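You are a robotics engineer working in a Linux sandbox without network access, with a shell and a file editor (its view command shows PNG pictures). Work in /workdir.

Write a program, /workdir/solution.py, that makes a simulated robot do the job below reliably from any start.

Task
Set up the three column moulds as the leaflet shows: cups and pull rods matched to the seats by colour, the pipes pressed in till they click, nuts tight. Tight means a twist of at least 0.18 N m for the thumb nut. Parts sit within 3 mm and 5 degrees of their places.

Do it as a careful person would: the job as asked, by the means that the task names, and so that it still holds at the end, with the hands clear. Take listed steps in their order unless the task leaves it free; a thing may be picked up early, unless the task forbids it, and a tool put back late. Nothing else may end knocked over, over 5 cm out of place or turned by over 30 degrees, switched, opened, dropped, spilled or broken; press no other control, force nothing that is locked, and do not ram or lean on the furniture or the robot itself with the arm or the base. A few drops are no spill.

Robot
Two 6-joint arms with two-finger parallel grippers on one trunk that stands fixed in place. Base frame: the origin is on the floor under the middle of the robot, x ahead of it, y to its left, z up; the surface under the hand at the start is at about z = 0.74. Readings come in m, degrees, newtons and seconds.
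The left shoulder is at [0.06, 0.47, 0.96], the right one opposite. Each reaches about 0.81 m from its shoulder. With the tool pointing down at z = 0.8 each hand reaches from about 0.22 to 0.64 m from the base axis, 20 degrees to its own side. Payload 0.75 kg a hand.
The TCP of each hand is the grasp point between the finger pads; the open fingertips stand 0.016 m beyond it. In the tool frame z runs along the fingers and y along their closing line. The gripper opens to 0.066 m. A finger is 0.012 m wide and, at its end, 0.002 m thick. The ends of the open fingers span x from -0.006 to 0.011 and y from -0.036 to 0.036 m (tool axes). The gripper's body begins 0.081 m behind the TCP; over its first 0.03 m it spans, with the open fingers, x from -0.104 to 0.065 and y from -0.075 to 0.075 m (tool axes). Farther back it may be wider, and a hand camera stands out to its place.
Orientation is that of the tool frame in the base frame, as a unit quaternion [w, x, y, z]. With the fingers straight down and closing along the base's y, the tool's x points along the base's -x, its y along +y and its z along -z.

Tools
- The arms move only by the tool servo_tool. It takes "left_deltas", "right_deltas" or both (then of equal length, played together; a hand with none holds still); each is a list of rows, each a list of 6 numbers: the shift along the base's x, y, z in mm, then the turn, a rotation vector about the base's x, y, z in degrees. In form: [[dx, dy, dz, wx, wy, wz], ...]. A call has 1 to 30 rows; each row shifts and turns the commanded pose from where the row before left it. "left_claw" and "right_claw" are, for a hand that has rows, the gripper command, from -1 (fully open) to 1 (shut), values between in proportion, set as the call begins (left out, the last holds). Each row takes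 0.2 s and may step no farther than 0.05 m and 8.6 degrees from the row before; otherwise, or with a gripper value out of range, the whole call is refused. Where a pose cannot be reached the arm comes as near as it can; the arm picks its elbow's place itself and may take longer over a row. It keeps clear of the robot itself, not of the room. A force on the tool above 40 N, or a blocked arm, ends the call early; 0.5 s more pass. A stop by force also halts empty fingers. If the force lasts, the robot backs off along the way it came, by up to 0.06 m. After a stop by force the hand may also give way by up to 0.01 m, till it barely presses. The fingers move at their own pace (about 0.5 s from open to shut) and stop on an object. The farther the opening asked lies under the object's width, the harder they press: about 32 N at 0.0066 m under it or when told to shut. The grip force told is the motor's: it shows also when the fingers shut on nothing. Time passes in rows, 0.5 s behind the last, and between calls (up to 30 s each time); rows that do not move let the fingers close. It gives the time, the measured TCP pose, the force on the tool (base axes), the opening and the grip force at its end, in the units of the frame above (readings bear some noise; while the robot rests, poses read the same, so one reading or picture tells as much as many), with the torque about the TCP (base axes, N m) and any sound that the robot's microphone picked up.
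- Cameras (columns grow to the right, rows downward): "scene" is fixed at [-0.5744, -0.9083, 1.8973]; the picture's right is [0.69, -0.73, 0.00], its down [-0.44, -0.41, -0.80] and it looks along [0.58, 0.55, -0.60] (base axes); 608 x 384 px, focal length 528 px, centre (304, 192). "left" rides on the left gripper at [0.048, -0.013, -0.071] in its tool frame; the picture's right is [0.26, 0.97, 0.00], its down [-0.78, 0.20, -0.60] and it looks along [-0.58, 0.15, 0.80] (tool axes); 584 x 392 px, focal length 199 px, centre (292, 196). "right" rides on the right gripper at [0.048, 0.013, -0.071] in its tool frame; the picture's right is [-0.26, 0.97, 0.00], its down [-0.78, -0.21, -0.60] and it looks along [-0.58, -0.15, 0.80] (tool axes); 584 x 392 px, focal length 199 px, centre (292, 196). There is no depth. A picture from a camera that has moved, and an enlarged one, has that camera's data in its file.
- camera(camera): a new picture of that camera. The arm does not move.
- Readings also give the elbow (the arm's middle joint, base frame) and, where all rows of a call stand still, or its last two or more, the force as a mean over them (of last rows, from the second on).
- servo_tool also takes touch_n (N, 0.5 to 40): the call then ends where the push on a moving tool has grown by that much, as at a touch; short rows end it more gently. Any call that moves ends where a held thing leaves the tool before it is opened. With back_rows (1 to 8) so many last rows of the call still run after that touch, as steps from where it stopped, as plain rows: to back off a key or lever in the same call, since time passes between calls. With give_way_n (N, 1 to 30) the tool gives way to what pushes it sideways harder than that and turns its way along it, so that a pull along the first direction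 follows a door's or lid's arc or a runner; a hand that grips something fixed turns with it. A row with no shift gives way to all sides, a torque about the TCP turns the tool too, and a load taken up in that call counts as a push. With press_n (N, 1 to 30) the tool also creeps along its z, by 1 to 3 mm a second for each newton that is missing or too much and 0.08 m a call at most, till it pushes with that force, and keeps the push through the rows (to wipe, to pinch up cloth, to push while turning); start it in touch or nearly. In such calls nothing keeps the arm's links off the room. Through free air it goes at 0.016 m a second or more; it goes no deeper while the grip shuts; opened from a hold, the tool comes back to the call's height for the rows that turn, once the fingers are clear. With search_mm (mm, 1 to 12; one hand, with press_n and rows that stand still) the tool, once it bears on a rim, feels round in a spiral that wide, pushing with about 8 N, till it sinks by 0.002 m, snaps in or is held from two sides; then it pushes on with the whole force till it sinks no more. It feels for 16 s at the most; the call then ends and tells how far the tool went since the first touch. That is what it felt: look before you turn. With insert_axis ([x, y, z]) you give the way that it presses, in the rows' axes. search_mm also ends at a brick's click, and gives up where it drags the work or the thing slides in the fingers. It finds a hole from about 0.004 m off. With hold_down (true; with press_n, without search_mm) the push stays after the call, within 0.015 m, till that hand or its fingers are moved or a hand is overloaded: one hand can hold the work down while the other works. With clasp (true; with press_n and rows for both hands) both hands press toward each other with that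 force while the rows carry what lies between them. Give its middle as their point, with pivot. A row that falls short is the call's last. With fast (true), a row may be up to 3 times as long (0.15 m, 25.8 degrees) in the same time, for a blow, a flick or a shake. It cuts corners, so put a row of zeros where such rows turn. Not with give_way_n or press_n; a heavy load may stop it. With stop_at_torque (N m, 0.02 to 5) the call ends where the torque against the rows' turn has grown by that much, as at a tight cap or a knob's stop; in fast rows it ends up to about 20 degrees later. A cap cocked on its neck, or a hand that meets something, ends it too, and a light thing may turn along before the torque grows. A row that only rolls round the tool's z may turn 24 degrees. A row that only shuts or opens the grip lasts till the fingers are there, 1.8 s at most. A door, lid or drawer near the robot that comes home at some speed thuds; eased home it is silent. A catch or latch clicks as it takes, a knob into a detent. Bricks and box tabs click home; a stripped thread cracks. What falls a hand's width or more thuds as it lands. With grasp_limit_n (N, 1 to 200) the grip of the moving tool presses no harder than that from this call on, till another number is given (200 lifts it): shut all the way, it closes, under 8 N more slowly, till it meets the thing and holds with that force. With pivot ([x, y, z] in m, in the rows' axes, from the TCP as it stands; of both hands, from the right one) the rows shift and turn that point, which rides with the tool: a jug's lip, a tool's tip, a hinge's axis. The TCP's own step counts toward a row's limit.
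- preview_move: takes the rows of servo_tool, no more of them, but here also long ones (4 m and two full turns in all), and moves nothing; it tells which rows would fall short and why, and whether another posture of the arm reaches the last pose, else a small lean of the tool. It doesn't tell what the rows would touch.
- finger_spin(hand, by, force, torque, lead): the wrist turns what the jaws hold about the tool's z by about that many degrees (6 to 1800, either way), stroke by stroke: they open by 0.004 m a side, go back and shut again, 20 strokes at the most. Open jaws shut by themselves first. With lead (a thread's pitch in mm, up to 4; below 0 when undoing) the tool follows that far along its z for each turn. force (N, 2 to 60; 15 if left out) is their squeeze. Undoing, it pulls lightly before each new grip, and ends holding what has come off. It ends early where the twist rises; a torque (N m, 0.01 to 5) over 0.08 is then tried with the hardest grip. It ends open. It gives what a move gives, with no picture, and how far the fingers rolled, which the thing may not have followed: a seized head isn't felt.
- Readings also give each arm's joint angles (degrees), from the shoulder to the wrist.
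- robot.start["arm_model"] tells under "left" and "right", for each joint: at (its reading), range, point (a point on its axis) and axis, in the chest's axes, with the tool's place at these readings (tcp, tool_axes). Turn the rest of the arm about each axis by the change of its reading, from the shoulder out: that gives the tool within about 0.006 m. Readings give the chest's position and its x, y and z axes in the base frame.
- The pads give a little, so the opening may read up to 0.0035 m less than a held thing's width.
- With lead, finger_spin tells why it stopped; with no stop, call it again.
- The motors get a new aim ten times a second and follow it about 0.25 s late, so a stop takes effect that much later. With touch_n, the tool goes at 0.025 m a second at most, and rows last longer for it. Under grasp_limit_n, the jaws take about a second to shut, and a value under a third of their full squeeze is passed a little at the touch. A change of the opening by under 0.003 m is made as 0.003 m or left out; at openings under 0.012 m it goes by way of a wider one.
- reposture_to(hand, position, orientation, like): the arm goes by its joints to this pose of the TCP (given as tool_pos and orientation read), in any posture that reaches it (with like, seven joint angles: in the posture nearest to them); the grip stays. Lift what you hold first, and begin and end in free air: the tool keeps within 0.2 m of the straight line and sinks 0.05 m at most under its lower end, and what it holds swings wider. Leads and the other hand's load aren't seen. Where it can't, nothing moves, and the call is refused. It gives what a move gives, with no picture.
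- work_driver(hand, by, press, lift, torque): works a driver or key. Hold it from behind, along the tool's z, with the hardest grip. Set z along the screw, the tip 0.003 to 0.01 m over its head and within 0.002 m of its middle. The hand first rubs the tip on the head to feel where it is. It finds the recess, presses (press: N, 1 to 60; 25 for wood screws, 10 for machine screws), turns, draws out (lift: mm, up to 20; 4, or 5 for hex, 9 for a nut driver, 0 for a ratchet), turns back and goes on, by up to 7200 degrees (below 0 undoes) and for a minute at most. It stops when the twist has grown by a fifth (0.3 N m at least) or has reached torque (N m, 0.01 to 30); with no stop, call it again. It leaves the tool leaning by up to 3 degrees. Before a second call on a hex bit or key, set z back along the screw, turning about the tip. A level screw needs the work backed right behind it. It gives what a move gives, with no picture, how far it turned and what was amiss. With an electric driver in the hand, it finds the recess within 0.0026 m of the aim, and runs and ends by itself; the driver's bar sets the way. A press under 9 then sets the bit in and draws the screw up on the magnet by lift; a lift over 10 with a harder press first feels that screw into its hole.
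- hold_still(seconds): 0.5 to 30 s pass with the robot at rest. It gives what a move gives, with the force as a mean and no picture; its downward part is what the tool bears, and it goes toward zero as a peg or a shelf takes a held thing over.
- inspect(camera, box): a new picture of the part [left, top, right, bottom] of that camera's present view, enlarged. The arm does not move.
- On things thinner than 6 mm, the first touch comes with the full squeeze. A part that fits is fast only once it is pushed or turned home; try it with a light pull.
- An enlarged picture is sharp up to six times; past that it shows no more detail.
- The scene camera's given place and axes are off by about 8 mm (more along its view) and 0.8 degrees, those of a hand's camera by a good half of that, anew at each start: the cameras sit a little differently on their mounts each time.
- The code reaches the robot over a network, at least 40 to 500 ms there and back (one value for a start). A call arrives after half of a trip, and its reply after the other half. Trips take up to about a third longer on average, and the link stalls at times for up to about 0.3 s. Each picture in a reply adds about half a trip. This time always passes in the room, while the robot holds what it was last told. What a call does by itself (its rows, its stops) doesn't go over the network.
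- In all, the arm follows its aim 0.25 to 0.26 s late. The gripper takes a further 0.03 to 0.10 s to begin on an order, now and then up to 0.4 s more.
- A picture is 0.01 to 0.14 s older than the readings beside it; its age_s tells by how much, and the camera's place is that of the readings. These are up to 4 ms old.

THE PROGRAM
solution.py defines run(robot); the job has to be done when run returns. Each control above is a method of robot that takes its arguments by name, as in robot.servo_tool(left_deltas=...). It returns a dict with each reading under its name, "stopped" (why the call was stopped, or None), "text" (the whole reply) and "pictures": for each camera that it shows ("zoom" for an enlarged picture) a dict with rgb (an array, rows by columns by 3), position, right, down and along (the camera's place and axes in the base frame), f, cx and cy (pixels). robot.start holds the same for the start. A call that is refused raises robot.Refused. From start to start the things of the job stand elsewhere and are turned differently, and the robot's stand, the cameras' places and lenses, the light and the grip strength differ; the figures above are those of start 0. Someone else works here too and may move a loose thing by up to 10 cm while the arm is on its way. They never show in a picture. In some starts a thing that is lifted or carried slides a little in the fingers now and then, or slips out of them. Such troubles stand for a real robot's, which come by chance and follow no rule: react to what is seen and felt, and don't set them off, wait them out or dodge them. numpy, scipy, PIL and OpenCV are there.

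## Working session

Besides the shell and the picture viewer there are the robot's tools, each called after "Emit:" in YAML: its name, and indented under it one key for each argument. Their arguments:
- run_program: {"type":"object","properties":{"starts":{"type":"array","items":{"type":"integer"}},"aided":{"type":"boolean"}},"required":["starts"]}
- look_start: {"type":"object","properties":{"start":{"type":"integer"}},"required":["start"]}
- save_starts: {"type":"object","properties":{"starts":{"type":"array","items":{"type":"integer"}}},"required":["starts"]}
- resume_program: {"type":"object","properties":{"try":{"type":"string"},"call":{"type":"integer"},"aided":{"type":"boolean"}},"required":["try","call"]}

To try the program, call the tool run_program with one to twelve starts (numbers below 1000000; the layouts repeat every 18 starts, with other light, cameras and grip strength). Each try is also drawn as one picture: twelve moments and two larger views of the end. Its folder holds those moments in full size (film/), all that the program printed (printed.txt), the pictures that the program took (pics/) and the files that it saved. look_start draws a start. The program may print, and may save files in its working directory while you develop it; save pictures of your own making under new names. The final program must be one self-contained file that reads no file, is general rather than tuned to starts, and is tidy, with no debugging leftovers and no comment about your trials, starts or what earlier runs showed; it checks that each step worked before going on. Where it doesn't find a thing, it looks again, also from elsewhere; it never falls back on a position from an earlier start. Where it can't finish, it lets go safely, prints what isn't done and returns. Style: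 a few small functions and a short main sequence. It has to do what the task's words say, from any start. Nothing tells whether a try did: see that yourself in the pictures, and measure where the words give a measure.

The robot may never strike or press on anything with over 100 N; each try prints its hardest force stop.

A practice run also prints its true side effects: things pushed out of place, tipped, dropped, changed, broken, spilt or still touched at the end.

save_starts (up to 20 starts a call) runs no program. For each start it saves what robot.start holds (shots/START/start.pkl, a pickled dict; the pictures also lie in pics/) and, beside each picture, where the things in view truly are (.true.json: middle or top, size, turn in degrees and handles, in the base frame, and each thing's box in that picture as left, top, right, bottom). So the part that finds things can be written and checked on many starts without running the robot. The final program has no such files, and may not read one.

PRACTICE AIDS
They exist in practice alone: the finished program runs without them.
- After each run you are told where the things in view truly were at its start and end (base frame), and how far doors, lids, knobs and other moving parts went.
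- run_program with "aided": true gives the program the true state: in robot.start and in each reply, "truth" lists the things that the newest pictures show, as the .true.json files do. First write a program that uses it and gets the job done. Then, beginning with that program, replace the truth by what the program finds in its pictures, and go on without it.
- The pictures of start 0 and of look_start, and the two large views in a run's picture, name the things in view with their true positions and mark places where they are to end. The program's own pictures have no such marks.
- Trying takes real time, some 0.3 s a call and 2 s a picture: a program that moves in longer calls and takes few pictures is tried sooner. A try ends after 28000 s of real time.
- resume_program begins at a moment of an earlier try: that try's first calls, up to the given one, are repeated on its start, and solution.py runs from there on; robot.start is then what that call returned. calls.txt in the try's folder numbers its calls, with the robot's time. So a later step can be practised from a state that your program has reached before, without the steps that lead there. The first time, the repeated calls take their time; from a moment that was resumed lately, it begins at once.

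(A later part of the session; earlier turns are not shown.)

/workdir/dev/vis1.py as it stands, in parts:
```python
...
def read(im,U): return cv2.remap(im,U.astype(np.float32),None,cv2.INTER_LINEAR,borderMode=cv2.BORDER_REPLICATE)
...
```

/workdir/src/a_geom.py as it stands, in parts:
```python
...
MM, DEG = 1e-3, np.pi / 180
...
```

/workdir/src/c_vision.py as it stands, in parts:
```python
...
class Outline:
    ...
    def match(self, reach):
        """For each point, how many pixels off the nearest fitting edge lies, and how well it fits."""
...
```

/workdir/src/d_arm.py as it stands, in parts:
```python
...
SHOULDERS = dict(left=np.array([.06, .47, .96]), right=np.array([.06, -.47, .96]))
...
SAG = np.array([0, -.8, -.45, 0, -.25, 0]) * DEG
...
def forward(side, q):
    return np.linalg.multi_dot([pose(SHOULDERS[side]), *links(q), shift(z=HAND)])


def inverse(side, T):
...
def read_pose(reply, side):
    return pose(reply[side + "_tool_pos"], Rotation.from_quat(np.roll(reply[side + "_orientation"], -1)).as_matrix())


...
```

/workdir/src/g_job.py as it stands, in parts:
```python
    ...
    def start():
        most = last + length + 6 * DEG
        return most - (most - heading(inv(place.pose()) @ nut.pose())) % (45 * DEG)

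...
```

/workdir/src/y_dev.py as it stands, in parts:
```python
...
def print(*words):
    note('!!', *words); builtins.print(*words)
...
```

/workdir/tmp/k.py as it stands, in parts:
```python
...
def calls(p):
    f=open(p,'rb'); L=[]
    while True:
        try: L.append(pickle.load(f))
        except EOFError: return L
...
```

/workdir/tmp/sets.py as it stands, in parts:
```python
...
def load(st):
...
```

```bash
cd /workdir; W=190 ./lg 023_start3 | grep -vE "^ #" | awk '/put_nut/{p=1} p' | tail -n +28 | head -90
```

```text
 look #648 right left bas:0.66/20+195(0.3) bra:0.94/68+77(0.3) pip:0.79/37(0.1) cup:0.43/43(0.1) nut:0.70/107(0.0)
lined up nut [0.6 0.4 1.2 -0.1 0.3 -90.6] [0. -0.]
 ~ nut tilt 0.3 true [512. 19. 881.] 118.0 0 err [2.1 2.3 -0.3]
lowered nut 2.0 [1.7 1.1 12.4]
 look #659 right left bas:0.67/20+199(0.2) bra:0.97/53+81(0.3) pip:0.87/35(0.1) cup:0.46/49(0.1) nut:0.70/108(0.0)
lined up nut [1.6 1.8 1.5 0.1 0.2 -90. ] [2. -1.4]
 ~ nut tilt 0.2 true [514. 18. 881.] 119.0 0 err [2.6 2. -0.5]
lowered nut 2.0 [3.2 0.8 12.5]
 look #667 right left bas:0.67/20+193(0.2) bra:0.98/53+74(0.3) pip:0.78/39(0.1) cup:0.36/32(0.0) nut:0.69/106(0.0)
lined up nut [-1.8 -2. -0.1 -0.9 -0.4 -90.2] [-2. 1.4]
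 ~ nut tilt 0.9 true [510. 21. 880.] 119.0 1 err [2.6 2.2 0.1]
lowered nut 2.0 [-1. 4.9 12.5]
!! Trouble: the nut does not go in
 look #676 right left nut:0.72/134+40(0.4)
lowered nut -3.0 [-0.7 0.5 2.1]
 look #682 right left nut:0.16/131+74(3.9)
released nut 0.16 [0. 0. 0. -0. 0. -0.3]
 ~ nut tilt 15.8 true [296. -243. 753.] -93.0 90 err [-12.6 2.9 1.7]
!! Trouble: the nut does not stand at its place
 look #686 right bas:0.79/345(0.1) nut:0.83/42(1.0) bra:0.79/111(0.1) rod:0.74/105(1.2) pip:0.65/63(0.5) pip:0.77/31(0.2) rod:0.73/73(1.1) cup:0.44/38(0.1) cup:0.39/22(0.2) cup:0.44/20(0.1)
 look #688 right bas:0.86/128(0.3) rod:0.67/122(0.7) rod:0.75/116(0.9) rod:0.77/106(0.0) nut:0.86/40(1.1)
 look #690 right bas:0.72/309(0.6) rod:0.71/106(0.6) rod:0.74/105(0.5) pip:0.81/21(0.4) nut:0.87/40(0.5) bra:0.74/146(0.2) rod:0.77/96(0.1) pip:0.94/12(0.4) cup:0.31/33(0.0) cup:0.40/31(0.2)
 look #692 right bas:0.77/345(0.4) bra:0.72/162(0.0) pip:0.66/62(0.2) pip:0.63/60(0.1) cup:0.42/40(0.1) col:0.78/108(1.0) pip:0.48/57(0.1) nut:0.85/40(1.1) cup:0.55/36(0.1) col:0.80/106(0.2)
 look #694 right bas:0.72/254(0.3) pip:0.80/68(0.2) rod:0.72/118(0.7) bra:0.77/157(0.2) pip:0.86/60(0.5) rod:0.65/92(0.1) cup:0.34/46(0.1) cup:0.38/33(0.1) cup:0.52/15(0.1)
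 look #696 right bas:0.70/348(0.3) bra:0.74/212(0.3) pip:0.83/55(0.2) pip:0.75/54(0.1) pip:0.70/51(0.1) cup:0.30/37(0.1) cup:0.48/33(0.0) nut:0.88/40(0.6) col:0.84/59(0.6) cup:0.42/32(0.1) c
 look #698 right bas:0.67/377(1.3) bra:0.72/286(0.3) pip:0.81/69(0.3) pip:0.74/68(0.3) pip:0.75/66(0.2) cup:0.27/41(0.1) cup:0.40/48(0.0) cup:0.42/32(0.0) nut:0.77/28(0.4) col:0.83/17(0.3) c
 look #700 right bas:0.78/152(0.3) rod:0.69/125(1.3) rod:0.75/121(0.1) cup:0.51/31(0.1) bra:0.86/49(0.1)
found nut 0.52 [420.5 -442.6 757. ] 79.28
fetch nut 9.27 ('right', 36) 
 look #702 right nut:0.23/44(0.2) rod:0.69/98(1.9) rod:0.61/77(0.4) rod:0.81/47(0.5)
!! Trouble: the nut is not where it was
 look #706 right bas:0.88/119(0.1) rod:0.68/124(0.6) rod:0.74/118(0.5) rod:0.76/106(0.1) nut:0.87/40(0.5)
 look #708 right bas:0.82/147(0.2) rod:0.71/127(0.8) rod:0.75/124(0.1) cup:0.31/30(0.1) bra:0.85/30(0.0)
found nut 0.52 [420.2 -442.6 757.2] 79.9
fetch nut 9.18 ('right', -36) 
 look #710 right bas:0.61/153(1.2) nut:0.02/34(6.2) rod:0.51/147(1.1) rod:0.77/74(0.5) rod:0.88/72(0.6) cup:0.66/23(0.2) pip:0.68/23(0.1)
!! Trouble: the nut is not where it was
 look #714 right bas:0.84/128(0.5) rod:0.68/122(0.5) rod:0.73/117(0.4) rod:0.73/106(0.1) nut:0.89/40(0.2)
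 look #716 right bas:0.86/131(0.2) rod:0.70/128(0.7) rod:0.73/123(0.0) cup:0.44/18(0.0) bra:0.89/27(0.0)
found nut 0.52 [420.5 -442.9 757.3] 81.61
fetch nut 9.0 ('right', -36) 
 look #718 right bas:0.63/164(0.7) nut:0.12/42(5.3) rod:0.43/146(0.7) rod:0.76/75(0.2) rod:0.87/72(0.2) cup:0.72/23(0.2) pip:0.63/22(0.1)
!! Trouble: the nut is not where it was
 look #722 right bas:0.83/149(0.2) rod:0.68/122(0.4) rod:0.72/114(0.3) rod:0.73/106(0.0) nut:0.86/40(0.2)
found nut 0.56 [297.2 -442. 757. ] 73.23
fetch nut 13.8 ('right', 36) 
 look #724 right nut:0.09/37(1.4) rod:0.62/105(0.9) rod:0.72/57(0.6)
!! Trouble: the nut is not where it was
 look #728 right bas:0.95/68(0.9) rod:0.68/127(0.5) rod:0.73/106(0.4) rod:0.65/95(0.1) nut:0.89/40(0.1)
found nut 0.57 [336.9 -443. 757.3] 82.01
fetch nut 11.56 ('right', 48) 
 look #730 right nut:0.17/40(4.4) rod:0.64/120(0.4) rod:0.75/81(0.5)
!! Trouble: the nut is not where it was
 look #734 right bas:1.00/62(0.4) rod:0.68/127(0.7) rod:0.73/116(0.3) rod:0.74/99(0.1) nut:0.87/40(0.1)
found nut 0.46 [314.3 -442.7 757.3] 79.78
fetch nut 8.57 ('right', 48) 
 look #736 right nut:0.63/64(14.7) rod:0.65/129(0.3) rod:0.73/69(0.3)
 look #738 right nut:0.28/48(1.0) rod:0.65/101(0.4) rod:0.74/40(0.2)
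!! Trouble: the nut is not where it was
 look #742 right bas:0.93/99(0.4) rod:0.68/128(0.3) rod:0.72/120(0.3) rod:0.74/108(0.0) nut:0.87/40(0.2)
found nut 0.36 [570.7 -437.8 752.6] 8.42
fetch nut 10.72 ('right', -36) 
 look #744 right nut:0.31/73(13.5) rod:0.78/132(0.6) rod:0.84/78(0.1) rod:0.68/44(0.4)
!! Trouble: the nut is not where it was
== withdraw None call 744 t 1775 cpu 234
 look #747 right bas:0.58/210(35.4) rod:0.04/39(0.2) rod:0.02/75(0.3) nut:0.06/32(0.2) pip:0.61/41(0.1)
 look #749 left right bas:0.62/495+502(34.8) col:0.78/77(0.2) col:0.74/49+93(0.2) pip:0.72/79+68(0.4) col:0.75/139+46(0.3) cup:0.47/52+42(0.1) bra:0.72/246+255(0.2) pip:0.72/63+76(0.2) cup:0
!! Not in place: collar, collar, collar, pink rod, yellow rod, blue rod, nut, nut
!! The job is not finished.
== end call 749 t 1786 cpu 236 mem 216
```

```bash
cd /workdir; W=200 ./lg 023_start1 | grep -vE "^ #" | awk '/put_in yellow rod/{p=1} p' | head -62
```

```text
== put_in yellow rod call 827 t 1687 cpu 145
fetch yellow rod 2.16 ('right', -36) 
 look #829 right rod:0.54/72(0.5) rod:0.67/102(0.2)
 look #831 right rod:0.52/60(0.9) rod:0.66/104(0.1)
in hand yellow rod 14.4 32.3
 ~ yellow rod tilt 0.9 true [345. -425. 866.] 90.0 1 err [-2.3 1.8 1. ]
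 look #839 right left bas:0.74/67+74(0.8) pip:0.73/77(0.0) bra:0.65/15+244(0.1) pip:0.83/81(0.1) rod:0.57/67+157(1.2)
 look #842 right left bas:0.71/70+50(0.2) pip:0.69/25+62(0.2) bra:0.68/261(0.0) pip:0.78/19+88(0.2) rod:0.51/48+166(0.1)
lined up yellow rod [-0.1 0.2 1.2 -0.3 0.6 -150.5] [0. -0.]
 ~ yellow rod tilt 1.0 true [520. -114. 982.] -85.0 1 err [1.6 0.8 -0.2]
lowered yellow rod 112.0 [3.1 3.8 120.6]
 look #851 right left bas:0.72/70+52(0.2) pip:0.63/62(0.1) bra:0.68/265(0.0) pip:0.81/23+89(0.2) rod:0.52/60+163(0.2)
lined up yellow rod [-0.1 0.9 3.2 0.1 0.1 -149.9] [0. -0.]
 ~ yellow rod tilt 0.5 true [520. -112. 984.] -84.0 0 err [1.8 1.6 -0.2]
lowered yellow rod 112.0 [4.2 3.2 120.9]
 look #862 right left bas:0.73/69+51(0.1) pip:0.74/24+62(0.1) bra:0.68/264(0.1) pip:0.81/25+89(0.3) rod:0.59/60+163(1.7)
lined up yellow rod [-1.6 4.4 4.4 0.1 1. -150. ] [0. -0.]
 ~ yellow rod tilt 1.1 true [520. -110. 984.] -84.0 1 err [1.7 0.9 -1.4]
lowered yellow rod 112.0 [1.5 5.6 121.6]
 look #873 right left bas:0.70/68+53(0.4) pip:0.74/17+61(0.1) bra:0.69/262(0.1) pip:0.81/18+88(0.1) rod:0.52/59+163(0.6)
lined up yellow rod [1.5 -1.3 2.1 -0.2 -0.2 -150.1] [0.8 -0.9]
 ~ yellow rod tilt 0.7 true [521. -115. 982.] -84.0 0 err [1.6 1.1 -1.1]
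lowered yellow rod 112.0 [6.2 2.4 121.2]
 look #884 right left bas:0.71/69+50(0.3) pip:0.65/10+60(0.1) bra:0.68/262(0.1) pip:0.77/16+88(0.1) rod:0.54/61+163(1.1)
lined up yellow rod [-0.8 0.2 2.3 0.4 -0.2 -150.3] [-0.8 0.9]
 ~ yellow rod tilt 0.3 true [518. -112. 983.] -84.0 0 err [0.7 1.6 -0.3]
lowered yellow rod 112.0 [2.7 6. 121.4]
 look #893 right left bas:0.70/68+53(0.1) pip:0.65/15+60(0.1) bra:0.68/262(0.0) pip:0.80/17+88(0.1) rod:0.55/62+162(0.3)
lined up yellow rod [-0.3 -0.3 -0.4 -0.3 -0.3 -150. ] [0. -0.]
 ~ yellow rod tilt 0.8 true [520. -113. 980.] -84.0 1 err [1.7 1.3 -0.6]
lowered yellow rod 112.0 [5.7 5. 120.9]
 look #900 right left bas:0.72/69+50(0.3) pip:0.71/25+61(0.1) bra:0.67/11+261(0.0) pip:0.81/13+88(0.1) rod:0.52/59+170(1.1)
lined up yellow rod [1.7 -1.1 3.7 -0.2 -0. -149.9] [1.6 -1.8]
 ~ yellow rod tilt 0.8 true [521. -115. 984.] -83.0 0 err [1.4 1.2 -0.6]
lowered yellow rod 112.0 [6.5 2.4 121.3]
 look #910 right left bas:0.68/64+53(0.1) pip:0.70/16+60(0.1) bra:0.66/15+264(0.0) pip:0.75/87(0.1) rod:0.54/59+166(0.7)
lined up yellow rod [-2. 2.7 5.1 0.5 0.5 -149.9] [-1.6 1.8]
 ~ yellow rod tilt 0.6 true [518. -110. 985.] -83.0 0 err [1. 1.6 -1.1]
lowered yellow rod 112.0 [1.7 4.7 121.3]
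!! Trouble: the yellow rod does not go in
 look #923 right left bas:0.68/173(0.2) bra:0.77/102(0.1) nut:0.69/38(0.1) cup:0.38/26(0.1) rod:0.77/73+88(0.9)
lowered yellow rod -3.0 [-1.7 2.1 -0.4]
 look #929 right left bas:0.70/116(0.1) bra:0.87/80(0.1) nut:0.66/39(0.1) rod:0.69/188+118(2.9)
released yellow rod 0.69 [-0.7 2. -0.2 -0. -0.1 -0.1]
 ~ yellow rod tilt 0.1 true [348. -424. 833.] 90.0 0 err [-2.4 1. -0.3]
fetch yellow rod 2.18 ('right', 36) 
 look #931 right rod:0.73/45(0.8)
 look #933 right rod:0.70/58(0.3)
in hand yellow rod 14.6 31.8
 ~ yellow rod tilt 1.0 true [345. -425. 866.] 90.0 1 err [-2.7 2.1 1.1]
 look #942 right left bas:0.44/73(0.0) pip:0.68/79(0.0) bra:0.68/246(0.1) pip:0.80/80(0.1) rod:0.55/88+164(5.8)
 look #945 right left bas:0.31/54(0.1) pip:0.62/62(0.1) bra:0.68/263(0.0) pip:0.82/12+88(0.7) rod:0.57/93+172(0.8)
lined up yellow rod [0.3 -1.7 -1.2 -0.3 0.1 -150.4] [0. -0.]
 ~ yellow rod tilt 0.9 true [518. -116. 979.] -80.0 1 err [-0.2 0.3 -0.7]
lowered yellow rod 112.0 [0.9 1.2 113.6]
lowered yellow rod 104.0 [-0.7 2.4 106.1]
lowered yellow rod 5.0 [-0.2 0.6 6.1]
lowered yellow rod -4.0 [1.4 1.7 1.8]
 look #959 right left bas:0.63/419(0.2) pip:0.81/97+111(0.5) bra:0.72/190+364(0.2) pip:0.72/91+132(0.1) rod:0.54/47+48(0.8)
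down yellow rod [1. 2. 0.3 -0.9 1.9 -150.1]
 ~ yellow rod tilt 2.1 true [521. -116. 857.] -80.0 2 err [0.1 -0.6 0.3]
 look #963 right left bas:0.64/432(0.2) pip:0.82/94+111(0.4) bra:0.71/90+364(0.3) pip:0.74/108+132(0.1) rod:0.50/61+61(0.9)
```

```bash
cd /workdir; MISS=1 W=200 ./lg 023_start1 | awk '/put_in yellow rod/{p=1} p' | sed -n 14,62p; python3 - <<'E'
import pickle
f=open('/workdir/runs/023_start1/calls.pkl','rb')
while True:
    try:c=pickle.load(f)
    except EOFError:break
    if c['n'] in(846,847):print(c['r']['right_joint angles'])
E
./vw 023_start1 841 842 861 862 944 945
```

```text
 #837 t1717 R12} [514.6 -118.4 1082.9] miss [0.13 0.66 -1.55 0.57 1.05 -1.00] F [1.1, 0.8, 4.1] o 14.4 
 look #839 right left bas:0.74/67+74(0.8) pip:0.73/77(0.0) bra:0.65/15+244(0.1) pip:0.83/81(0.1) rod:0.57/67+157(1.2)
 #840 t1721 R11} [516.7 -124.6 1059. ] miss [-0.29 0.11 0.18 0.09 0.04 -0.01] F [8.8, 9.2, 2.5] o 14.4 
 look #842 right left bas:0.71/70+50(0.2) pip:0.69/25+62(0.2) bra:0.68/261(0.0) pip:0.78/19+88(0.2) rod:0.51/48+166(0.1)
 #843 t1724 R7} [516.4 -124.9 1059.2] miss [0.01 -0.42 0.68 -0.47 -0.14 0.26] F [0.4, 0.2, -1.1] o 14.4 
 #844 t1727 R8} [516.5 -123.9 1060.2] miss [-0.22 -0.09 0.04 0.11 0.01 0.42] F [1.2, 0.1, -1.5] o 14.4 
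 #845 t1728 R6} [516.4 -123.8 1060.5] miss [0.02 0.00 -0.06 -0.15 0.07 0.00] F [1.1, 0.4, -2.8] o 14.4 
 #846 t1730 R3} [516.4 -123.7 1060.7] miss [0.01 0.02 -0.06 -0.12 0.06 -0.00] F [0.5, 0.9, -1.7] o 14.4 
 #847 t1731 R4} [516. -123.2 1060.8] miss [0.04 -0.04 0.04 -0.03 -0.06 0.03] F [1.4, -0.1, -1.9] o 14.4 
lined up yellow rod [-0.1 0.2 1.2 -0.3 0.6 -150.5] [0. -0.]
 ~ yellow rod tilt 1.0 true [520. -114. 982.] -85.0 1 err [1.6 0.8 -0.2]
 #848 t1734 R10} [516.8 -122.1 1055.4] miss [0.06 -0.37 -0.61 -0.01 -0.12 0.14] F [7.3, 6.5, 7.3] o 14.4 
lowered yellow rod 112.0 [3.1 3.8 120.6]
 #849 t1736 R9} [514. -122. 1056.4] miss [0.05 -0.02 0.85 0.16 -0.41 0.73] F [-7.7, -6.3, -4.5] o 14.4 
 look #851 right left bas:0.72/70+52(0.2) pip:0.63/62(0.1) bra:0.68/265(0.0) pip:0.81/23+89(0.2) rod:0.52/60+163(0.2)
 #852 t1740 R10} [515.4 -122. 1059.8] miss [0.01 0.17 -0.41 0.07 0.49 0.13] F [-1.3, -1.2, -2.9] o 14.4 
 #853 t1742 R4} [515.5 -122.4 1060.4] miss [-0.04 -0.11 0.09 0.06 0.00 -0.14] F [0.2, 0.5, -1.8] o 14.4 
 #854 t1743 R4} [515.4 -121.5 1061.7] miss [0.10 -0.06 -0.05 -0.10 -0.05 0.10] F [-1.4, -0.3, -1.3] o 14.4 
 #855 t1745 R5} [515.9 -121.1 1062.2] miss [-0.02 0.05 -0.12 0.12 -0.19 -0.03] F [0.3, 1.9, -0.9] o 14.4 
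 #856 t1747 R5} [515.6 -121.3 1062.2] miss [-0.00 0.01 -0.07 0.11 -0.07 -0.28] F [-1.3, -0.9, -2.4] o 14.4 
 #857 t1748 R4} [515.5 -121.3 1062.4] miss [-0.03 -0.06 0.06 0.16 -0.20 -0.05] F [2.7, 2.0, -0.7] o 14.4 
 #858 t1750 R4} [515.4 -121.3 1062.7] miss [0.05 0.03 -0.11 -0.04 0.01 0.05] F [-0.8, -1.8, -3.3] o 14.4 
lined up yellow rod [-0.1 0.9 3.2 0.1 0.1 -149.9] [0. -0.]
 ~ yellow rod tilt 0.5 true [520. -112. 984.] -84.0 0 err [1.8 1.6 -0.2]
 #859 t1752 R10} [516.4 -120.7 1055.6] miss [0.03 -0.37 -0.62 0.02 -0.24 -0.53] F [6.8, 6.6, 6.5] o 14.4 
lowered yellow rod 112.0 [4.2 3.2 120.9]
 #860 t1755 R9} [515.8 -123.3 1056. ] miss [-0.12 0.06 0.85 -0.08 -0.57 -0.18] F [-7.0, -5.9, -3.4] o 14.4 
 look #862 right left bas:0.73/69+51(0.1) pip:0.74/24+62(0.1) bra:0.68/264(0.1) pip:0.81/25+89(0.3) rod:0.59/60+163(1.7)
 #863 t1759 R10} [516.3 -121.8 1061.6] miss [0.05 0.07 -0.50 -0.25 0.25 0.10] F [5.9, 4.2, 0.7] o 14.4 
 #864 t1760 R5} [516. -122. 1061.6] miss [0.03 0.02 -0.09 -0.18 0.01 -0.00] F [3.8, 1.2, -1.2] o 14.4 
 #865 t1762 R4} [515.4 -122.7 1061.5] miss [0.02 -0.07 0.08 -0.21 0.10 0.14] F [-0.7, -0.7, -1.8] o 14.4 
 #866 t1763 R4} [515.4 -122.6 1061.9] miss [0.01 0.02 -0.11 -0.14 0.20 -0.01] F [-0.8, -0.7, -2.9] o 14.4 
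 #867 t1765 R4} [514.9 -122.9 1062.3] miss [0.01 -0.13 0.12 -0.14 0.11 0.01] F [0.1, 0.0, -1.9] o 14.4 
 #868 t1766 R5} [514.9 -122.8 1062.6] miss [0.01 0.02 -0.09 -0.11 0.25 -0.01] F [1.0, 1.1, 0.3] o 14.4 
 #869 t1768 R4} [515.3 -119.5 1063.3] miss [-0.01 0.06 -0.06 0.56 -0.56 -0.11] F [5.5, 5.3, 1.7] o 14.4 
lined up yellow rod [-1.6 4.4 4.4 0.1 1. -150. ] [0. -0.]
 ~ yellow rod tilt 1.1 true [520. -110. 984.] -84.0 1 err [1.7 0.9 -1.4]
 #870 t1771 R11} [514.6 -121.5 1055.6] miss [0.07 -0.47 -0.67 0.56 -0.09 -0.53] F [5.3, 4.6, 5.4] o 14.4 
lowered yellow rod 112.0 [1.5 5.6 121.6]
 #871 t1773 R9} [515.4 -123.1 1057.3] miss [-0.04 -0.18 0.94 0.20 -0.74 0.28] F [-7.2, -6.6, -4.2] o 14.4 
 look #873 right left bas:0.70/68+53(0.4) pip:0.74/17+61(0.1) bra:0.69/262(0.1) pip:0.81/18+88(0.1) rod:0.52/59+163(0.6)
 #874 t1776 R4} [515.4 -123.1 1056.6] miss [0.04 0.09 -0.25 0.17 0.76 -0.18] F [-3.1, -1.5, -1.3] o 14.6 
 #875 t1779 R10} [517.6 -122.3 1059.5] miss [-0.05 0.21 -0.35 0.12 -0.02 -0.08] F [5.1, 6.0, 0.7] o 14.6 
 #876 t1781 R5} [517.7 -122.5 1059.8] miss [-0.03 -0.01 -0.04 0.01 -0.21 -0.04] F [4.0, 3.3, -0.9] o 14.6 
 #877 t1782 R5} [516.9 -123.7 1059.8] miss [0.01 0.05 -0.24 -0.10 0.47 -0.05] F [0.9, 1.2, -1.7] o 14.6 
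 #878 t1784 R5} [516.9 -123.7 1060.3] miss [0.00 0.00 -0.10 -0.09 0.27 -0.03] F [0.3, 0.6, -1.8] o 14.6 
 #879 t1786 R5} [516.9 -123.7 1060.9] miss [0.02 -0.08 0.06 -0.20 0.08 0.04] F [-0.1, 1.3, -2.9] o 14.6 
 #880 t1787 R5} [517. -123.6 1061.4] miss [-0.04 -0.01 -0.08 -0.00 0.14 -0.08] F [0.2, 0.8, -0.8] o 14.6 
lined up yellow rod [1.5 -1.3 2.1 -0.2 -0.2 -150.1] [0.8 -0.9]
[41.3, 22.3, 0.0, 65.5, -13.4, 61.1, -155.2]
[41.3, 22.2, 0.0, 65.5, -13.4, 61.1, -155.1]
```

View /workdir/tmp/a.png

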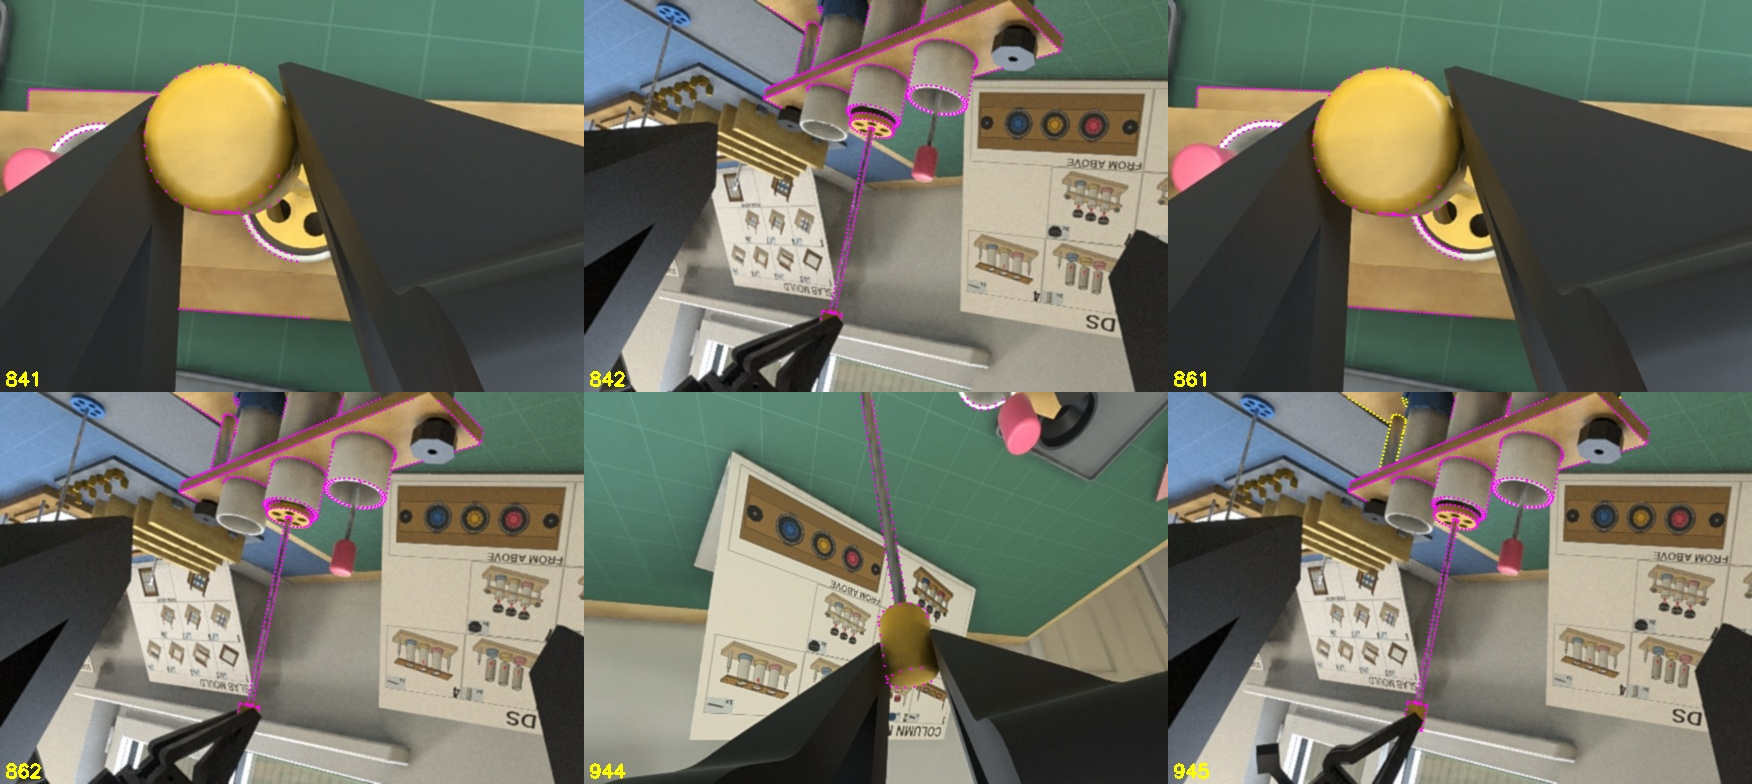

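```bash
cd /workdir; cat tmp/jd.py; echo ------; cat tmp/mv.py | head -50; python3 - <<'E'
import pickle
f=open('/workdir/runs/023_start1/calls.pkl','rb')
while True:
    try:c=pickle.load(f)
    except EOFError:break
    if c['n'] in(848,):print({k:v for k,v in c['r'].items() if k!='truth'});print(c['k'])
E
```

```text
import sys,pickle,numpy as np
sys.path.insert(0,'/workdir'); import solution as S
from solution import *
def load(run):
    L=[];f=open(f'/workdir/runs/{run}/calls.pkl','rb')
    while 1:
        try:L.append(pickle.load(f))
        except EOFError:return L
if __name__=='__main__':
    L=load(sys.argv[1]);a,b=map(int,sys.argv[2:4]); np.set_printoptions(precision=2,floatmode='fixed',sign=' ')
    last={}
    for c in L:
        if c['name']!='servo_tool':continue
        s=c['side'];q=inverse(s,read_pose(c['r'],s))
        if a<=c['n']<=b: print(c['n'],s[0],len(c['k'][s+'_deltas']),'dc',(c['cmd']-last[s][0])/DEG,'dq',(q-last[s][1])/DEG,'off',(c['cmd']-q)/DEG,'q',(q/DEG).round().astype(int),'z%.1f'%(c['r'][s+'_tool_pos'][2]*1000))
        last[s]=c['cmd'],q
------
from jd import *
np.set_printoptions(precision=2,floatmode='fixed',sign=' ')
R=[]
for run in sys.argv[1:]:
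    for m in pickle.load(open(f'/workdir/runs/{run}/moves.pkl','rb')):
        if m['k'].get('touching'): continue
        s=m['side'];P=lambda q:apply(forward(s,q),PAD)/MM
        want,miss=P(m['goal'])-P(m['q0']),P(m['q'])-P(m['goal'])
        kind=m['who']+('W' if m['who']=='settle' and abs((m['goal']-m['q0'])[:3]).max()<1e-9 else '')+('' if m['k'].get('gently',True) else 'F')
        R.append((run,kind,want,miss,m['q0'][2]/DEG,(m['sent']-m['c0'])/DEG,(m['goal']-m['q0'])/DEG,(m['q']-m['goal'])/DEG))
def show(name,L):
    if L: M=np.array([r[3] for r in L]);print('%-38s n%4d  xy rms %.2f  z mean %5.2f sd %.2f  min %.1f max %.1f'%(name,len(L),np.sqrt((M[:,:2]**2).sum(1).mean()),M[:,2].mean(),M[:,2].std(),M[:,2].min(),M[:,2].max()),np.array([r[7] for r in L]).std(0))
for k in sorted({r[1] for r in R}):
    for lo,hi in((0,35),(35,60),(60,180)):
        L=[r for r in R if r[1]==k and lo<r[4]<=hi]
        if k in('settle','slide'):
            show(f'{k} q2 {lo}-{hi} down',[r for r in L if r[2][2]<-1.5]);show(f'{k} q2 {lo}-{hi} level',[r for r in L if abs(r[2][2])<=1.5]);show(f'{k} q2 {lo}-{hi} up',[r for r in L if r[2][2]>1.5])
        else: show(f'{k} q2 {lo}-{hi}',L)
{'stopped': None, 'text': "t: 1733.9\nleft_tool_pos: [0.2986, 0.1523, 1.0539]\nleft_orientation: [0.389, 0.442, 0.796, -0.142]\nleft_force: [0.1, 0.8, -0.3]\nleft_torque: [-0.01, 0.03, -0.02]\nleft_opening: 0.0661\nleft_gripper_force: 0.0\nleft_joint angles: [55.4, -19.2, 0.0, 124.2, -10.5, 26.7, 4.5]\nleft_elbow: [0.036, 0.5051, 1.2631]\nright_tool_pos: [0.5168, -0.1221, 1.0554]\nright_orientation: [-0.056, 0.941, 0.161, 0.293]\nright_force: [7.3, 6.5, 7.3]\nright_torque: [-0.04, 0.11, 0.02]\nright_opening: 0.0144\nright_gripper_force: 32.1\nright_joint angles: [41.3, 21.7, 0.0, 67.8, -13.7, 58.3, -154.3]\nright_elbow: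 [0.1848, -0.36, 1.2171]\nright joints allow a turn about the tool's z of: [330.0, -20.0]\nchest position: [-0.0001, -0.0001, 0.96]\nchest axes: [[1.0, 0.0, 0.0001], [0.0, 1.0, 0.0], [-0.0001, 0.0, 1.0]]", 't': 1733.9, 'left_tool_pos': [0.2986, 0.1523, 1.0539], 'left_orientation': [0.389, 0.442, 0.796, -0.142], 'left_force': [0.1, 0.8, -0.3], 'left_torque': [-0.01, 0.03, -0.02], 'left_opening': 0.0661, 'left_gripper_force': 0.0, 'left_joint angles': [55.4, -19.2, 0.0, 124.2, -10.5, 26.7, 4.5], 'left_elbow': [0.036, 0.5051, 1.2631], 'right_tool_pos': [0.5168, -0.1221, 1.0554], 'right_orientation': [-0.056, 0.941, 0.161, 0.293], 'right_force': [7.3, 6.5, 7.3], 'right_torque': [-0.04, 0.11, 0.02], 'right_opening': 0.0144, 'right_gripper_force': 32.1, 'right_joint angles': [41.3, 21.7, 0.0, 67.8, -13.7, 58.3, -154.3], 'right_elbow': [0.1848, -0.36, 1.2171], "right joints allow a turn about the tool's z of": [330.0, -20.0], 'chest position': [-0.0001, -0.0001, 0.96], 'chest axes': [[1.0, 0.0, 0.0001], [0.0, 1.0, 0.0], [-0.0001, 0.0, 1.0]]}
{'right_deltas': [[0.21569918645059083, -0.3035125017310514, -3.0343467860141082, 0.024294066109961033, -0.04866086034551472, -0.0396431373224944], [0.2486763951174975, -0.2342091837746474, -3.409124552595344, -0.0039967287347923005, -0.004618331497112761, -0.035151288989027384], [0.24863208712078144, -0.2343112775069489, -3.40908938005402, -0.004050993849894954, -0.004696783115017763, -0.035103675127158944], [0.11187111685332929, -0.10549352540003554, -1.5340720945040243, -0.0018477444507950984, -0.002149646604303659, -0.01577708078558597], [0.06152911426933111, -0.058021438970019545, -0.8437396519772135, -0.0010162594479373043, -0.0011823056323670125, -0.008677394432072286], [0.03384101284813211, -0.03191179143351075, -0.46405680858746745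, -0.0005589426963655174, -0.000650268097801857, -0.004772566937639757], [0.018612557066472663, -0.017551485288430913, -0.25523124472310715, -0.00030741848300103457, -0.00035764745379102136, -0.0026249118157018665], [0.010236906386559963, -0.009653316908637003, -0.14037718459770895, -0.00016908016565056905, -0.00019670609958506176, -0.0014437014986360267], [0.00563029851260798, -0.005309324299750352, -0.07720745152873992, -9.299409110781298e-05, -0.00010818835477178399, -0.0007940358242498148], [0.0068814759598541985, -0.00648917414413932, -0.09436466297957102, -0.00011365944468732698, -0.00013223021138773598, -0.0009704882296386625]]}
```

```bash
cd /workdir; cat > tmp/ds.py <<'E'
# data set of true commands and readings
import sys,pickle,glob,numpy as np
exec(open('/workdir/src/a_geom.py').read());exec(open('/workdir/src/b_shape.py').read());exec(open('/workdir/src/d_arm.py').read())
import re
def load(run):
    L=[];f=open(f'{run}/calls.pkl','rb')
    while 1:
        try:L.append(pickle.load(f))
        except EOFError:return L
def build(run):
    st=pickle.load(open(run+'/start.pkl','rb'));C={s:forward(s,inverse(s,read_pose(st,s))+SAG) for s in SHOULDERS}
    for s in C: C[s][:3,:3]=np.diag([-1.,1,-1])
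    tags={};last=None
    for l in open(run+'/log.txt'):
        m=re.match(r'\s+#(\d+) ',l)
        if m:last=int(m[1]);tags[last]=''
        elif last and not tags[last] and l.split() and l.split()[0]!='~':tags[last]=l.strip()[:60]
    out={s:[] for s in C};seg={s:0 for s in C}
    for c in load(run):
        if c['name']!='servo_tool':continue
        s=c['side'];cs=[]
        for r in c['k'][s+'_deltas']:
            T=C[s].copy();T[:3,3]+=np.array(r[:3])*MM;T[:3,:3]=cv2.Rodrigues(np.array(r[3:])*DEG)[0]@T[:3,:3];C[s]=T;cs.append(inverse(s,T))
        q=inverse(s,read_pose(c['r'],s));odd=bool(c['r']['stopped']) or any('reach' in k for k in c['r'])
        out[s].append(dict(n=c['n'],t=c['r']['t'],cs=np.array(cs),q=q,seg=seg[s],odd=odd,tag=tags.get(c['n'],''),F=np.array(c['r'][s+'_force']),M=np.array(c['r'][s+'_torque']),j=np.array(c['r'][s+'_joint angles']),belief=c['cmd'],o=c['r'][s+'_opening']))
        if odd: C[s]=read_pose(c['r'],s);seg[s]+=1
    return out
if __name__=='__main__':
    D={r.split('/')[-1]:build(r) for r in glob.glob(f'/workdir/runs/{sys.argv[1]}_start*')};pickle.dump(D,open(f'/workdir/tmp/ds{sys.argv[1]}.pkl','wb'))
    np.set_printoptions(precision=2,floatmode='fixed',sign=' ',suppress=True,linewidth=200)
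    for r,d in D.items():
        for s,L in d.items():
            E=np.array([c['cs'][-1]-c['q'] for c in L])/DEG;print(r,s,len(L),L[-1]['seg'],E.mean(0),E.std(0))
E
python3 tmp/ds.py 023; python3 - <<'E'
import pickle,numpy as np
np.set_printoptions(precision=2,floatmode='fixed',sign=' ',suppress=True,linewidth=200)
D=pickle.load(open('/workdir/tmp/ds023.pkl','rb'));L=D['023_start1']['right'];d=np.pi/180
for a,b in zip(L,L[1:]):
    if 834<=b['n']<=872 or 940<b['n']<960: print(b['n'],'%2d %.1f'%(len(b['cs']),b['t']-a['t']),'dc',(b['cs'][-1]-a['cs'][-1])[:5]/d,'dq',(b['q']-a['q'])[:5]/d,'e',(b['cs'][-1]-b['q'])[:5]/d,b['tag'][:14])
E
```

```text
023_start14 left 364 0 [-0.10 -1.52 -0.07 -0.06 -0.24 -0.35] [ 0.30  0.81  0.64  0.51  0.48  0.59]
023_start14 right 562 1 [ 0.55 -1.16  1.99 -0.49 -2.56  0.01] [ 0.43  1.08  1.51  1.21  1.42  1.36]
023_start0 left 301 0 [ 0.14 -0.92 -0.26 -0.02 -0.32 -0.10] [ 0.31  0.92  0.91  0.63  0.84  0.70]
023_start0 right 343 0 [ 0.31 -0.65 -0.91 -0.04 -0.06  0.80] [ 0.23  0.76  0.60  0.32  0.43  0.44]
023_start7 left 384 1 [ 0.16 -1.25 -0.08 -0.30 -0.41 -0.71] [ 0.42  0.88  1.07  1.89  0.88  8.03]
023_start7 right 559 0 [-0.03 -1.42  0.22 -0.10 -0.39  0.39] [ 0.29  0.92  0.94  0.31  0.56  0.37]
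023_start1 left 249 0 [ 0.23 -0.90 -0.76 -0.62 -0.26 -0.03] [ 0.32  0.76  0.67  0.85  0.85  0.71]
023_start1 right 574 0 [ 0.25 -1.41 -0.31 -0.03  0.07  0.70] [ 0.30  0.85  0.72  0.28  0.41  0.47]
023_start16 left 350 0 [ 0.14 -1.57  0.33  0.16 -0.14  0.01] [ 0.28  0.92  0.72  0.44  0.56  0.48]
023_start16 right 394 0 [ 0.34 -1.65  0.77 -0.08 -0.73  0.32] [ 0.55  1.13  1.57  0.73  0.94  0.63]
023_start8 left 324 0 [ 0.19 -1.53  0.40 -0.07 -0.34  0.11] [ 0.29  0.94  0.82  0.62  0.51  0.60]
023_start8 right 527 1 [ 0.05 -0.74 -0.85  0.11 -0.01  0.06] [ 0.29  0.98  1.59  0.60  1.40  0.68]
023_start3 left 80 0 [-0.12 -1.04 -0.45  0.07 -0.02 -0.39] [ 0.21  1.00  0.60  0.23  0.45  0.28]
023_start3 right 453 0 [ 0.03 -1.27 -0.23 -0.02 -0.17  0.23] [ 0.26  0.92  0.58  0.31  0.46  0.32]
023_start6 left 306 0 [ 0.18 -1.80  0.43 -0.03 -0.23  0.27] [ 0.34  1.20  1.25  0.49  0.55  0.69]
023_start6 right 576 0 [-0.12 -1.28 -0.48  0.15  0.08 -0.02] [ 0.38  0.92  0.86  0.66  0.76  0.64]
023_start5 left 366 0 [ 0.04 -1.41 -0.19 -0.10 -0.03 -0.01] [ 0.22  0.85  0.44  0.32  0.41  0.43]
023_start5 right 235 0 [ 0.33 -1.38  1.08 -0.55 -1.30  1.60] [ 0.36  1.04  1.50  0.92  0.92  1.27]
023_start12 left 262 0 [-0.02 -1.04 -0.33  0.21 -0.38 -0.31] [ 0.25  0.75  0.96  0.44  0.80  0.51]
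023_start12 right 316 0 [ 0.19 -0.37 -1.45 -0.05  0.31  0.54] [ 0.24  0.77  0.67  0.23  0.48  0.29]
023_start10 left 335 0 [-0.22 -1.10  0.13  0.03 -0.91 -0.53] [ 0.33  0.72  0.94  0.68  0.86  0.93]
023_start10 right 348 0 [ 0.33 -0.98 -0.55 -0.27  0.05  0.62] [ 0.42  0.88  1.05  0.44  0.77  0.64]
023_start4 left 258 0 [-0.46 -1.21  0.06  0.30 -0.39 -1.18] [ 0.43  0.78  0.75  0.59  0.58  0.98]
023_start4 right 171 0 [ 0.02 -0.93 -0.49  0.08 -0.19  0.30] [ 0.21  0.74  0.51  0.27  0.35  0.34]
834  3 1.4 dc [ 0.00  0.00  0.00  0.00  0.00] dq [-0.06  0.09 -0.06  0.12  0.07] e [ 0.64 -1.34  0.56  0.25  0.09] 
835  5 1.7 dc [ 0.04 -3.90 -3.03  0.05  5.83] dq [ 0.04 -2.68 -2.41  0.14  5.70] e [ 0.63 -2.56 -0.07  0.17  0.23] in hand yellow
836 30 7.0 dc [ 27.13  -7.76 -69.48 -17.28   8.25] dq [ 27.07 -10.57 -66.70 -17.07   7.06] e [ 0.69  0.25 -2.84 -0.04  1.41] 
837 12 3.0 dc [  4.17  14.80  33.82   6.62 -48.06] dq [  4.33  16.00  30.81   7.09 -46.69] e [ 0.53 -0.95  0.17 -0.52  0.04] look #839 righ
840 11 4.1 dc [-0.50 -2.33  6.08 -1.38 -5.15] dq [-0.39 -1.03  6.30 -1.28 -5.16] e [ 0.42 -2.26 -0.05 -0.63  0.05] look #842 righ
843  7 3.4 dc [-0.00  0.44 -0.62  0.36  0.31] dq [ 0.05 -0.02 -0.02 -0.15  0.15] e [ 0.37 -1.80 -0.65 -0.12  0.20] 
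844  8 2.2 dc [ 0.55 -0.20  0.36 -0.11 -0.51] dq [-0.01 -0.14  0.14  0.19 -0.45] e [ 0.93 -1.86 -0.43 -0.42  0.14] 
845  6 1.9 dc [-0.09 -0.00  0.00  0.18 -0.01] dq [ 0.02  0.00 -0.06 -0.00  0.06] e [ 0.82 -1.87 -0.37 -0.23  0.07] 
846  3 1.3 dc [ 0.00  0.00 -0.01  0.06  0.01] dq [ 0.01  0.02 -0.06  0.00  0.05] e [ 0.81 -1.88 -0.31 -0.17  0.03] 
847  4 1.4 dc [ 0.00  0.00 -0.03  0.06  0.02] dq [ 0.04 -0.04  0.04  0.08 -0.06] e [ 0.77 -1.85 -0.38 -0.18  0.11] lined up yello
848 10 2.7 dc [-0.13 -0.17  2.82 -0.41 -2.63] dq [ 0.04 -0.47  2.15 -0.41 -2.71] e [ 0.60 -1.55  0.29 -0.18  0.19] lowered yellow
849  9 2.4 dc [ 0.31  1.44 -3.35  0.29  2.92] dq [ 0.17  0.58 -1.67  0.45  2.62] e [ 0.74 -0.69 -1.39 -0.34  0.49] look #851 righ
852 10 4.1 dc [-0.03 -1.16  0.02 -0.15 -0.08] dq [-0.03  0.19 -0.88 -0.15  0.55] e [ 0.74 -2.03 -0.49 -0.35 -0.14] 
853  4 1.5 dc [-0.00  0.07 -0.17 -0.05  0.10] dq [-0.04 -0.11  0.09 -0.01 -0.09] e [ 0.78 -1.86 -0.75 -0.39  0.05] 
854  4 1.4 dc [-0.00  0.00 -0.00  0.04 -0.09] dq [ 0.10 -0.06 -0.05 -0.09 -0.14] e [ 0.68 -1.79 -0.70 -0.26  0.10] 
855  5 1.7 dc [ 0.00 -0.00  0.00 -0.11  0.08] dq [-0.02  0.05 -0.12  0.05 -0.09] e [ 0.70 -1.84 -0.58 -0.42  0.27] 
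856  5 1.7 dc [ 0.00  0.00 -0.03 -0.01  0.18] dq [-0.00  0.01 -0.07  0.05  0.19] e [ 0.71 -1.85 -0.54 -0.48  0.26] 
857  4 1.4 dc [-0.00  0.00 -0.03  0.01  0.10] dq [-0.03 -0.06  0.06  0.12 -0.07] e [ 0.74 -1.79 -0.63 -0.59  0.43] 
858  4 1.5 dc [-0.00 -0.00  0.00 -0.02  0.06] dq [ 0.05  0.03 -0.11 -0.12  0.15] e [ 0.69 -1.82 -0.52 -0.49  0.34] lined up yello
859 10 2.6 dc [-0.36 -0.35  3.43 -0.47 -3.07] dq [-0.03 -0.62  2.76 -0.43 -3.30] e [ 0.36 -1.55  0.15 -0.53  0.57] lowered yellow
860  9 2.5 dc [-0.06  1.45 -3.39  0.45  2.99] dq [-0.14  0.67 -1.70  0.34  2.67] e [ 0.44 -0.77 -1.53 -0.42  0.89] look #862 righ
863 10 4.0 dc [ 0.65 -1.33  0.45 -0.67 -0.43] dq [ 0.34 -0.14 -0.51 -0.88  0.01] e [ 0.75 -1.97 -0.57 -0.21  0.45] 
864  5 1.6 dc [ 0.00  0.03 -0.21  0.05  0.31] dq [ 0.03  0.02 -0.09 -0.04  0.22] e [ 0.72 -1.96 -0.69 -0.12  0.54] 
865  4 1.5 dc [ 0.00  0.01 -0.03  0.07  0.09] dq [ 0.02 -0.07  0.08 -0.07  0.19] e [ 0.71 -1.88 -0.81  0.01  0.44] 
866  4 1.4 dc [ 0.00  0.00  0.00  0.06 -0.07] dq [ 0.01  0.02 -0.11  0.01  0.09] e [ 0.70 -1.90 -0.70  0.07  0.28] 
867  4 1.5 dc [ 0.00  0.00 -0.01  0.08 -0.02] dq [ 0.01 -0.13  0.12 -0.01  0.01] e [ 0.69 -1.77 -0.83  0.15  0.25] 
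868  5 1.7 dc [-0.00  0.00  0.00  0.05 -0.14] dq [ 0.01  0.02 -0.09  0.00  0.07] e [ 0.68 -1.79 -0.75  0.20  0.04] 
869  4 1.4 dc [-0.00  0.00  0.00  0.06 -0.08] dq [-0.01  0.06 -0.06  0.66 -0.74] e [ 0.68 -1.84 -0.68 -0.40  0.71] lined up yello
870 11 2.9 dc [-0.75 -0.91  4.57 -0.13 -3.92] dq [-0.33 -1.27  3.81  0.21 -3.76] e [ 0.26 -1.49  0.08 -0.74  0.54] lowered yellow
871  9 2.5 dc [ 0.41  2.07 -4.49  0.21  3.95] dq [ 0.02  1.12 -2.64 -0.18  3.30] e [ 0.65 -0.54 -1.78 -0.36  1.19] look #873 righ
943 10 4.1 dc [-0.88 -3.32  6.78 -0.44 -6.40] dq [-1.02 -1.83  6.94 -0.20 -6.63] e [ 0.28 -2.05 -0.74 -0.36  0.26] look #945 righ
946  9 3.7 dc [ 0.73 -0.15  0.20 -0.03 -0.15] dq [ 0.27 -0.24  0.30 -0.19 -0.31] e [ 0.75 -1.95 -0.84 -0.20  0.42] 
947  6 1.9 dc [-0.11  0.01  0.00  0.38 -0.03] dq [-0.00  0.06 -0.10  0.70  0.15] e [ 0.64 -2.01 -0.74 -0.52  0.23] 
948  4 1.5 dc [-0.00  0.02  0.00 -0.05  0.04] dq [ 0.01 -0.02  0.01 -0.01  0.01] e [ 0.63 -1.97 -0.75 -0.57  0.26] 
949  4 1.4 dc [-0.00  0.00  0.00 -0.11 -0.00] dq [ 0.00 -0.15  0.32 -0.42 -0.26] e [ 0.63 -1.81 -1.07 -0.26  0.52] 
950  5 1.7 dc [ 0.00  0.00 -0.00  0.07 -0.13] dq [ 0.01 -0.02 -0.01 -0.00  0.03] e [ 0.62 -1.80 -1.06 -0.18  0.36] 
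951  4 1.4 dc [ 0.00  0.00  0.00  0.09 -0.02] dq [ 0.01 -0.10  0.16 -0.09 -0.17] e [ 0.61 -1.70 -1.22  0.00  0.52] 
952  4 1.5 dc [ 0.00 -0.00  0.02  0.08 -0.06] dq [ 0.06  0.02 -0.06 -0.07  0.29] e [ 0.55 -1.72 -1.13  0.15  0.17] lined up yello
953 10 2.7 dc [ 0.15  1.27  2.06 -0.22 -1.94] dq [-0.03  0.16  1.73  0.25 -2.22] e [ 0.74 -0.61 -0.81 -0.31  0.45] lowered yellow
954  9 2.4 dc [-0.45 -1.60  2.27  0.37 -2.20] dq [-0.04 -0.12  1.63  0.45 -1.51] e [ 0.33 -2.08 -0.16 -0.39 -0.25] lowered yellow
955 30 6.7 dc [ -0.48   4.45  14.11   0.60 -17.37] dq [ -0.54   3.31  14.22   0.97 -17.64] e [ 0.40 -0.94 -0.27 -0.76  0.02] 
956  2 1.1 dc [-0.00  0.01  0.02  0.00 -0.03] dq [-0.01  0.01  0.05  0.01 -0.06] e [ 0.41 -0.94 -0.29 -0.77  0.04] lowered yellow
957  9 2.5 dc [-0.31  0.48  1.08  0.96 -1.68] dq [-0.17  0.19  0.77  0.52 -1.42] e [ 0.27 -0.65  0.02 -0.32 -0.21] lowered yellow
```

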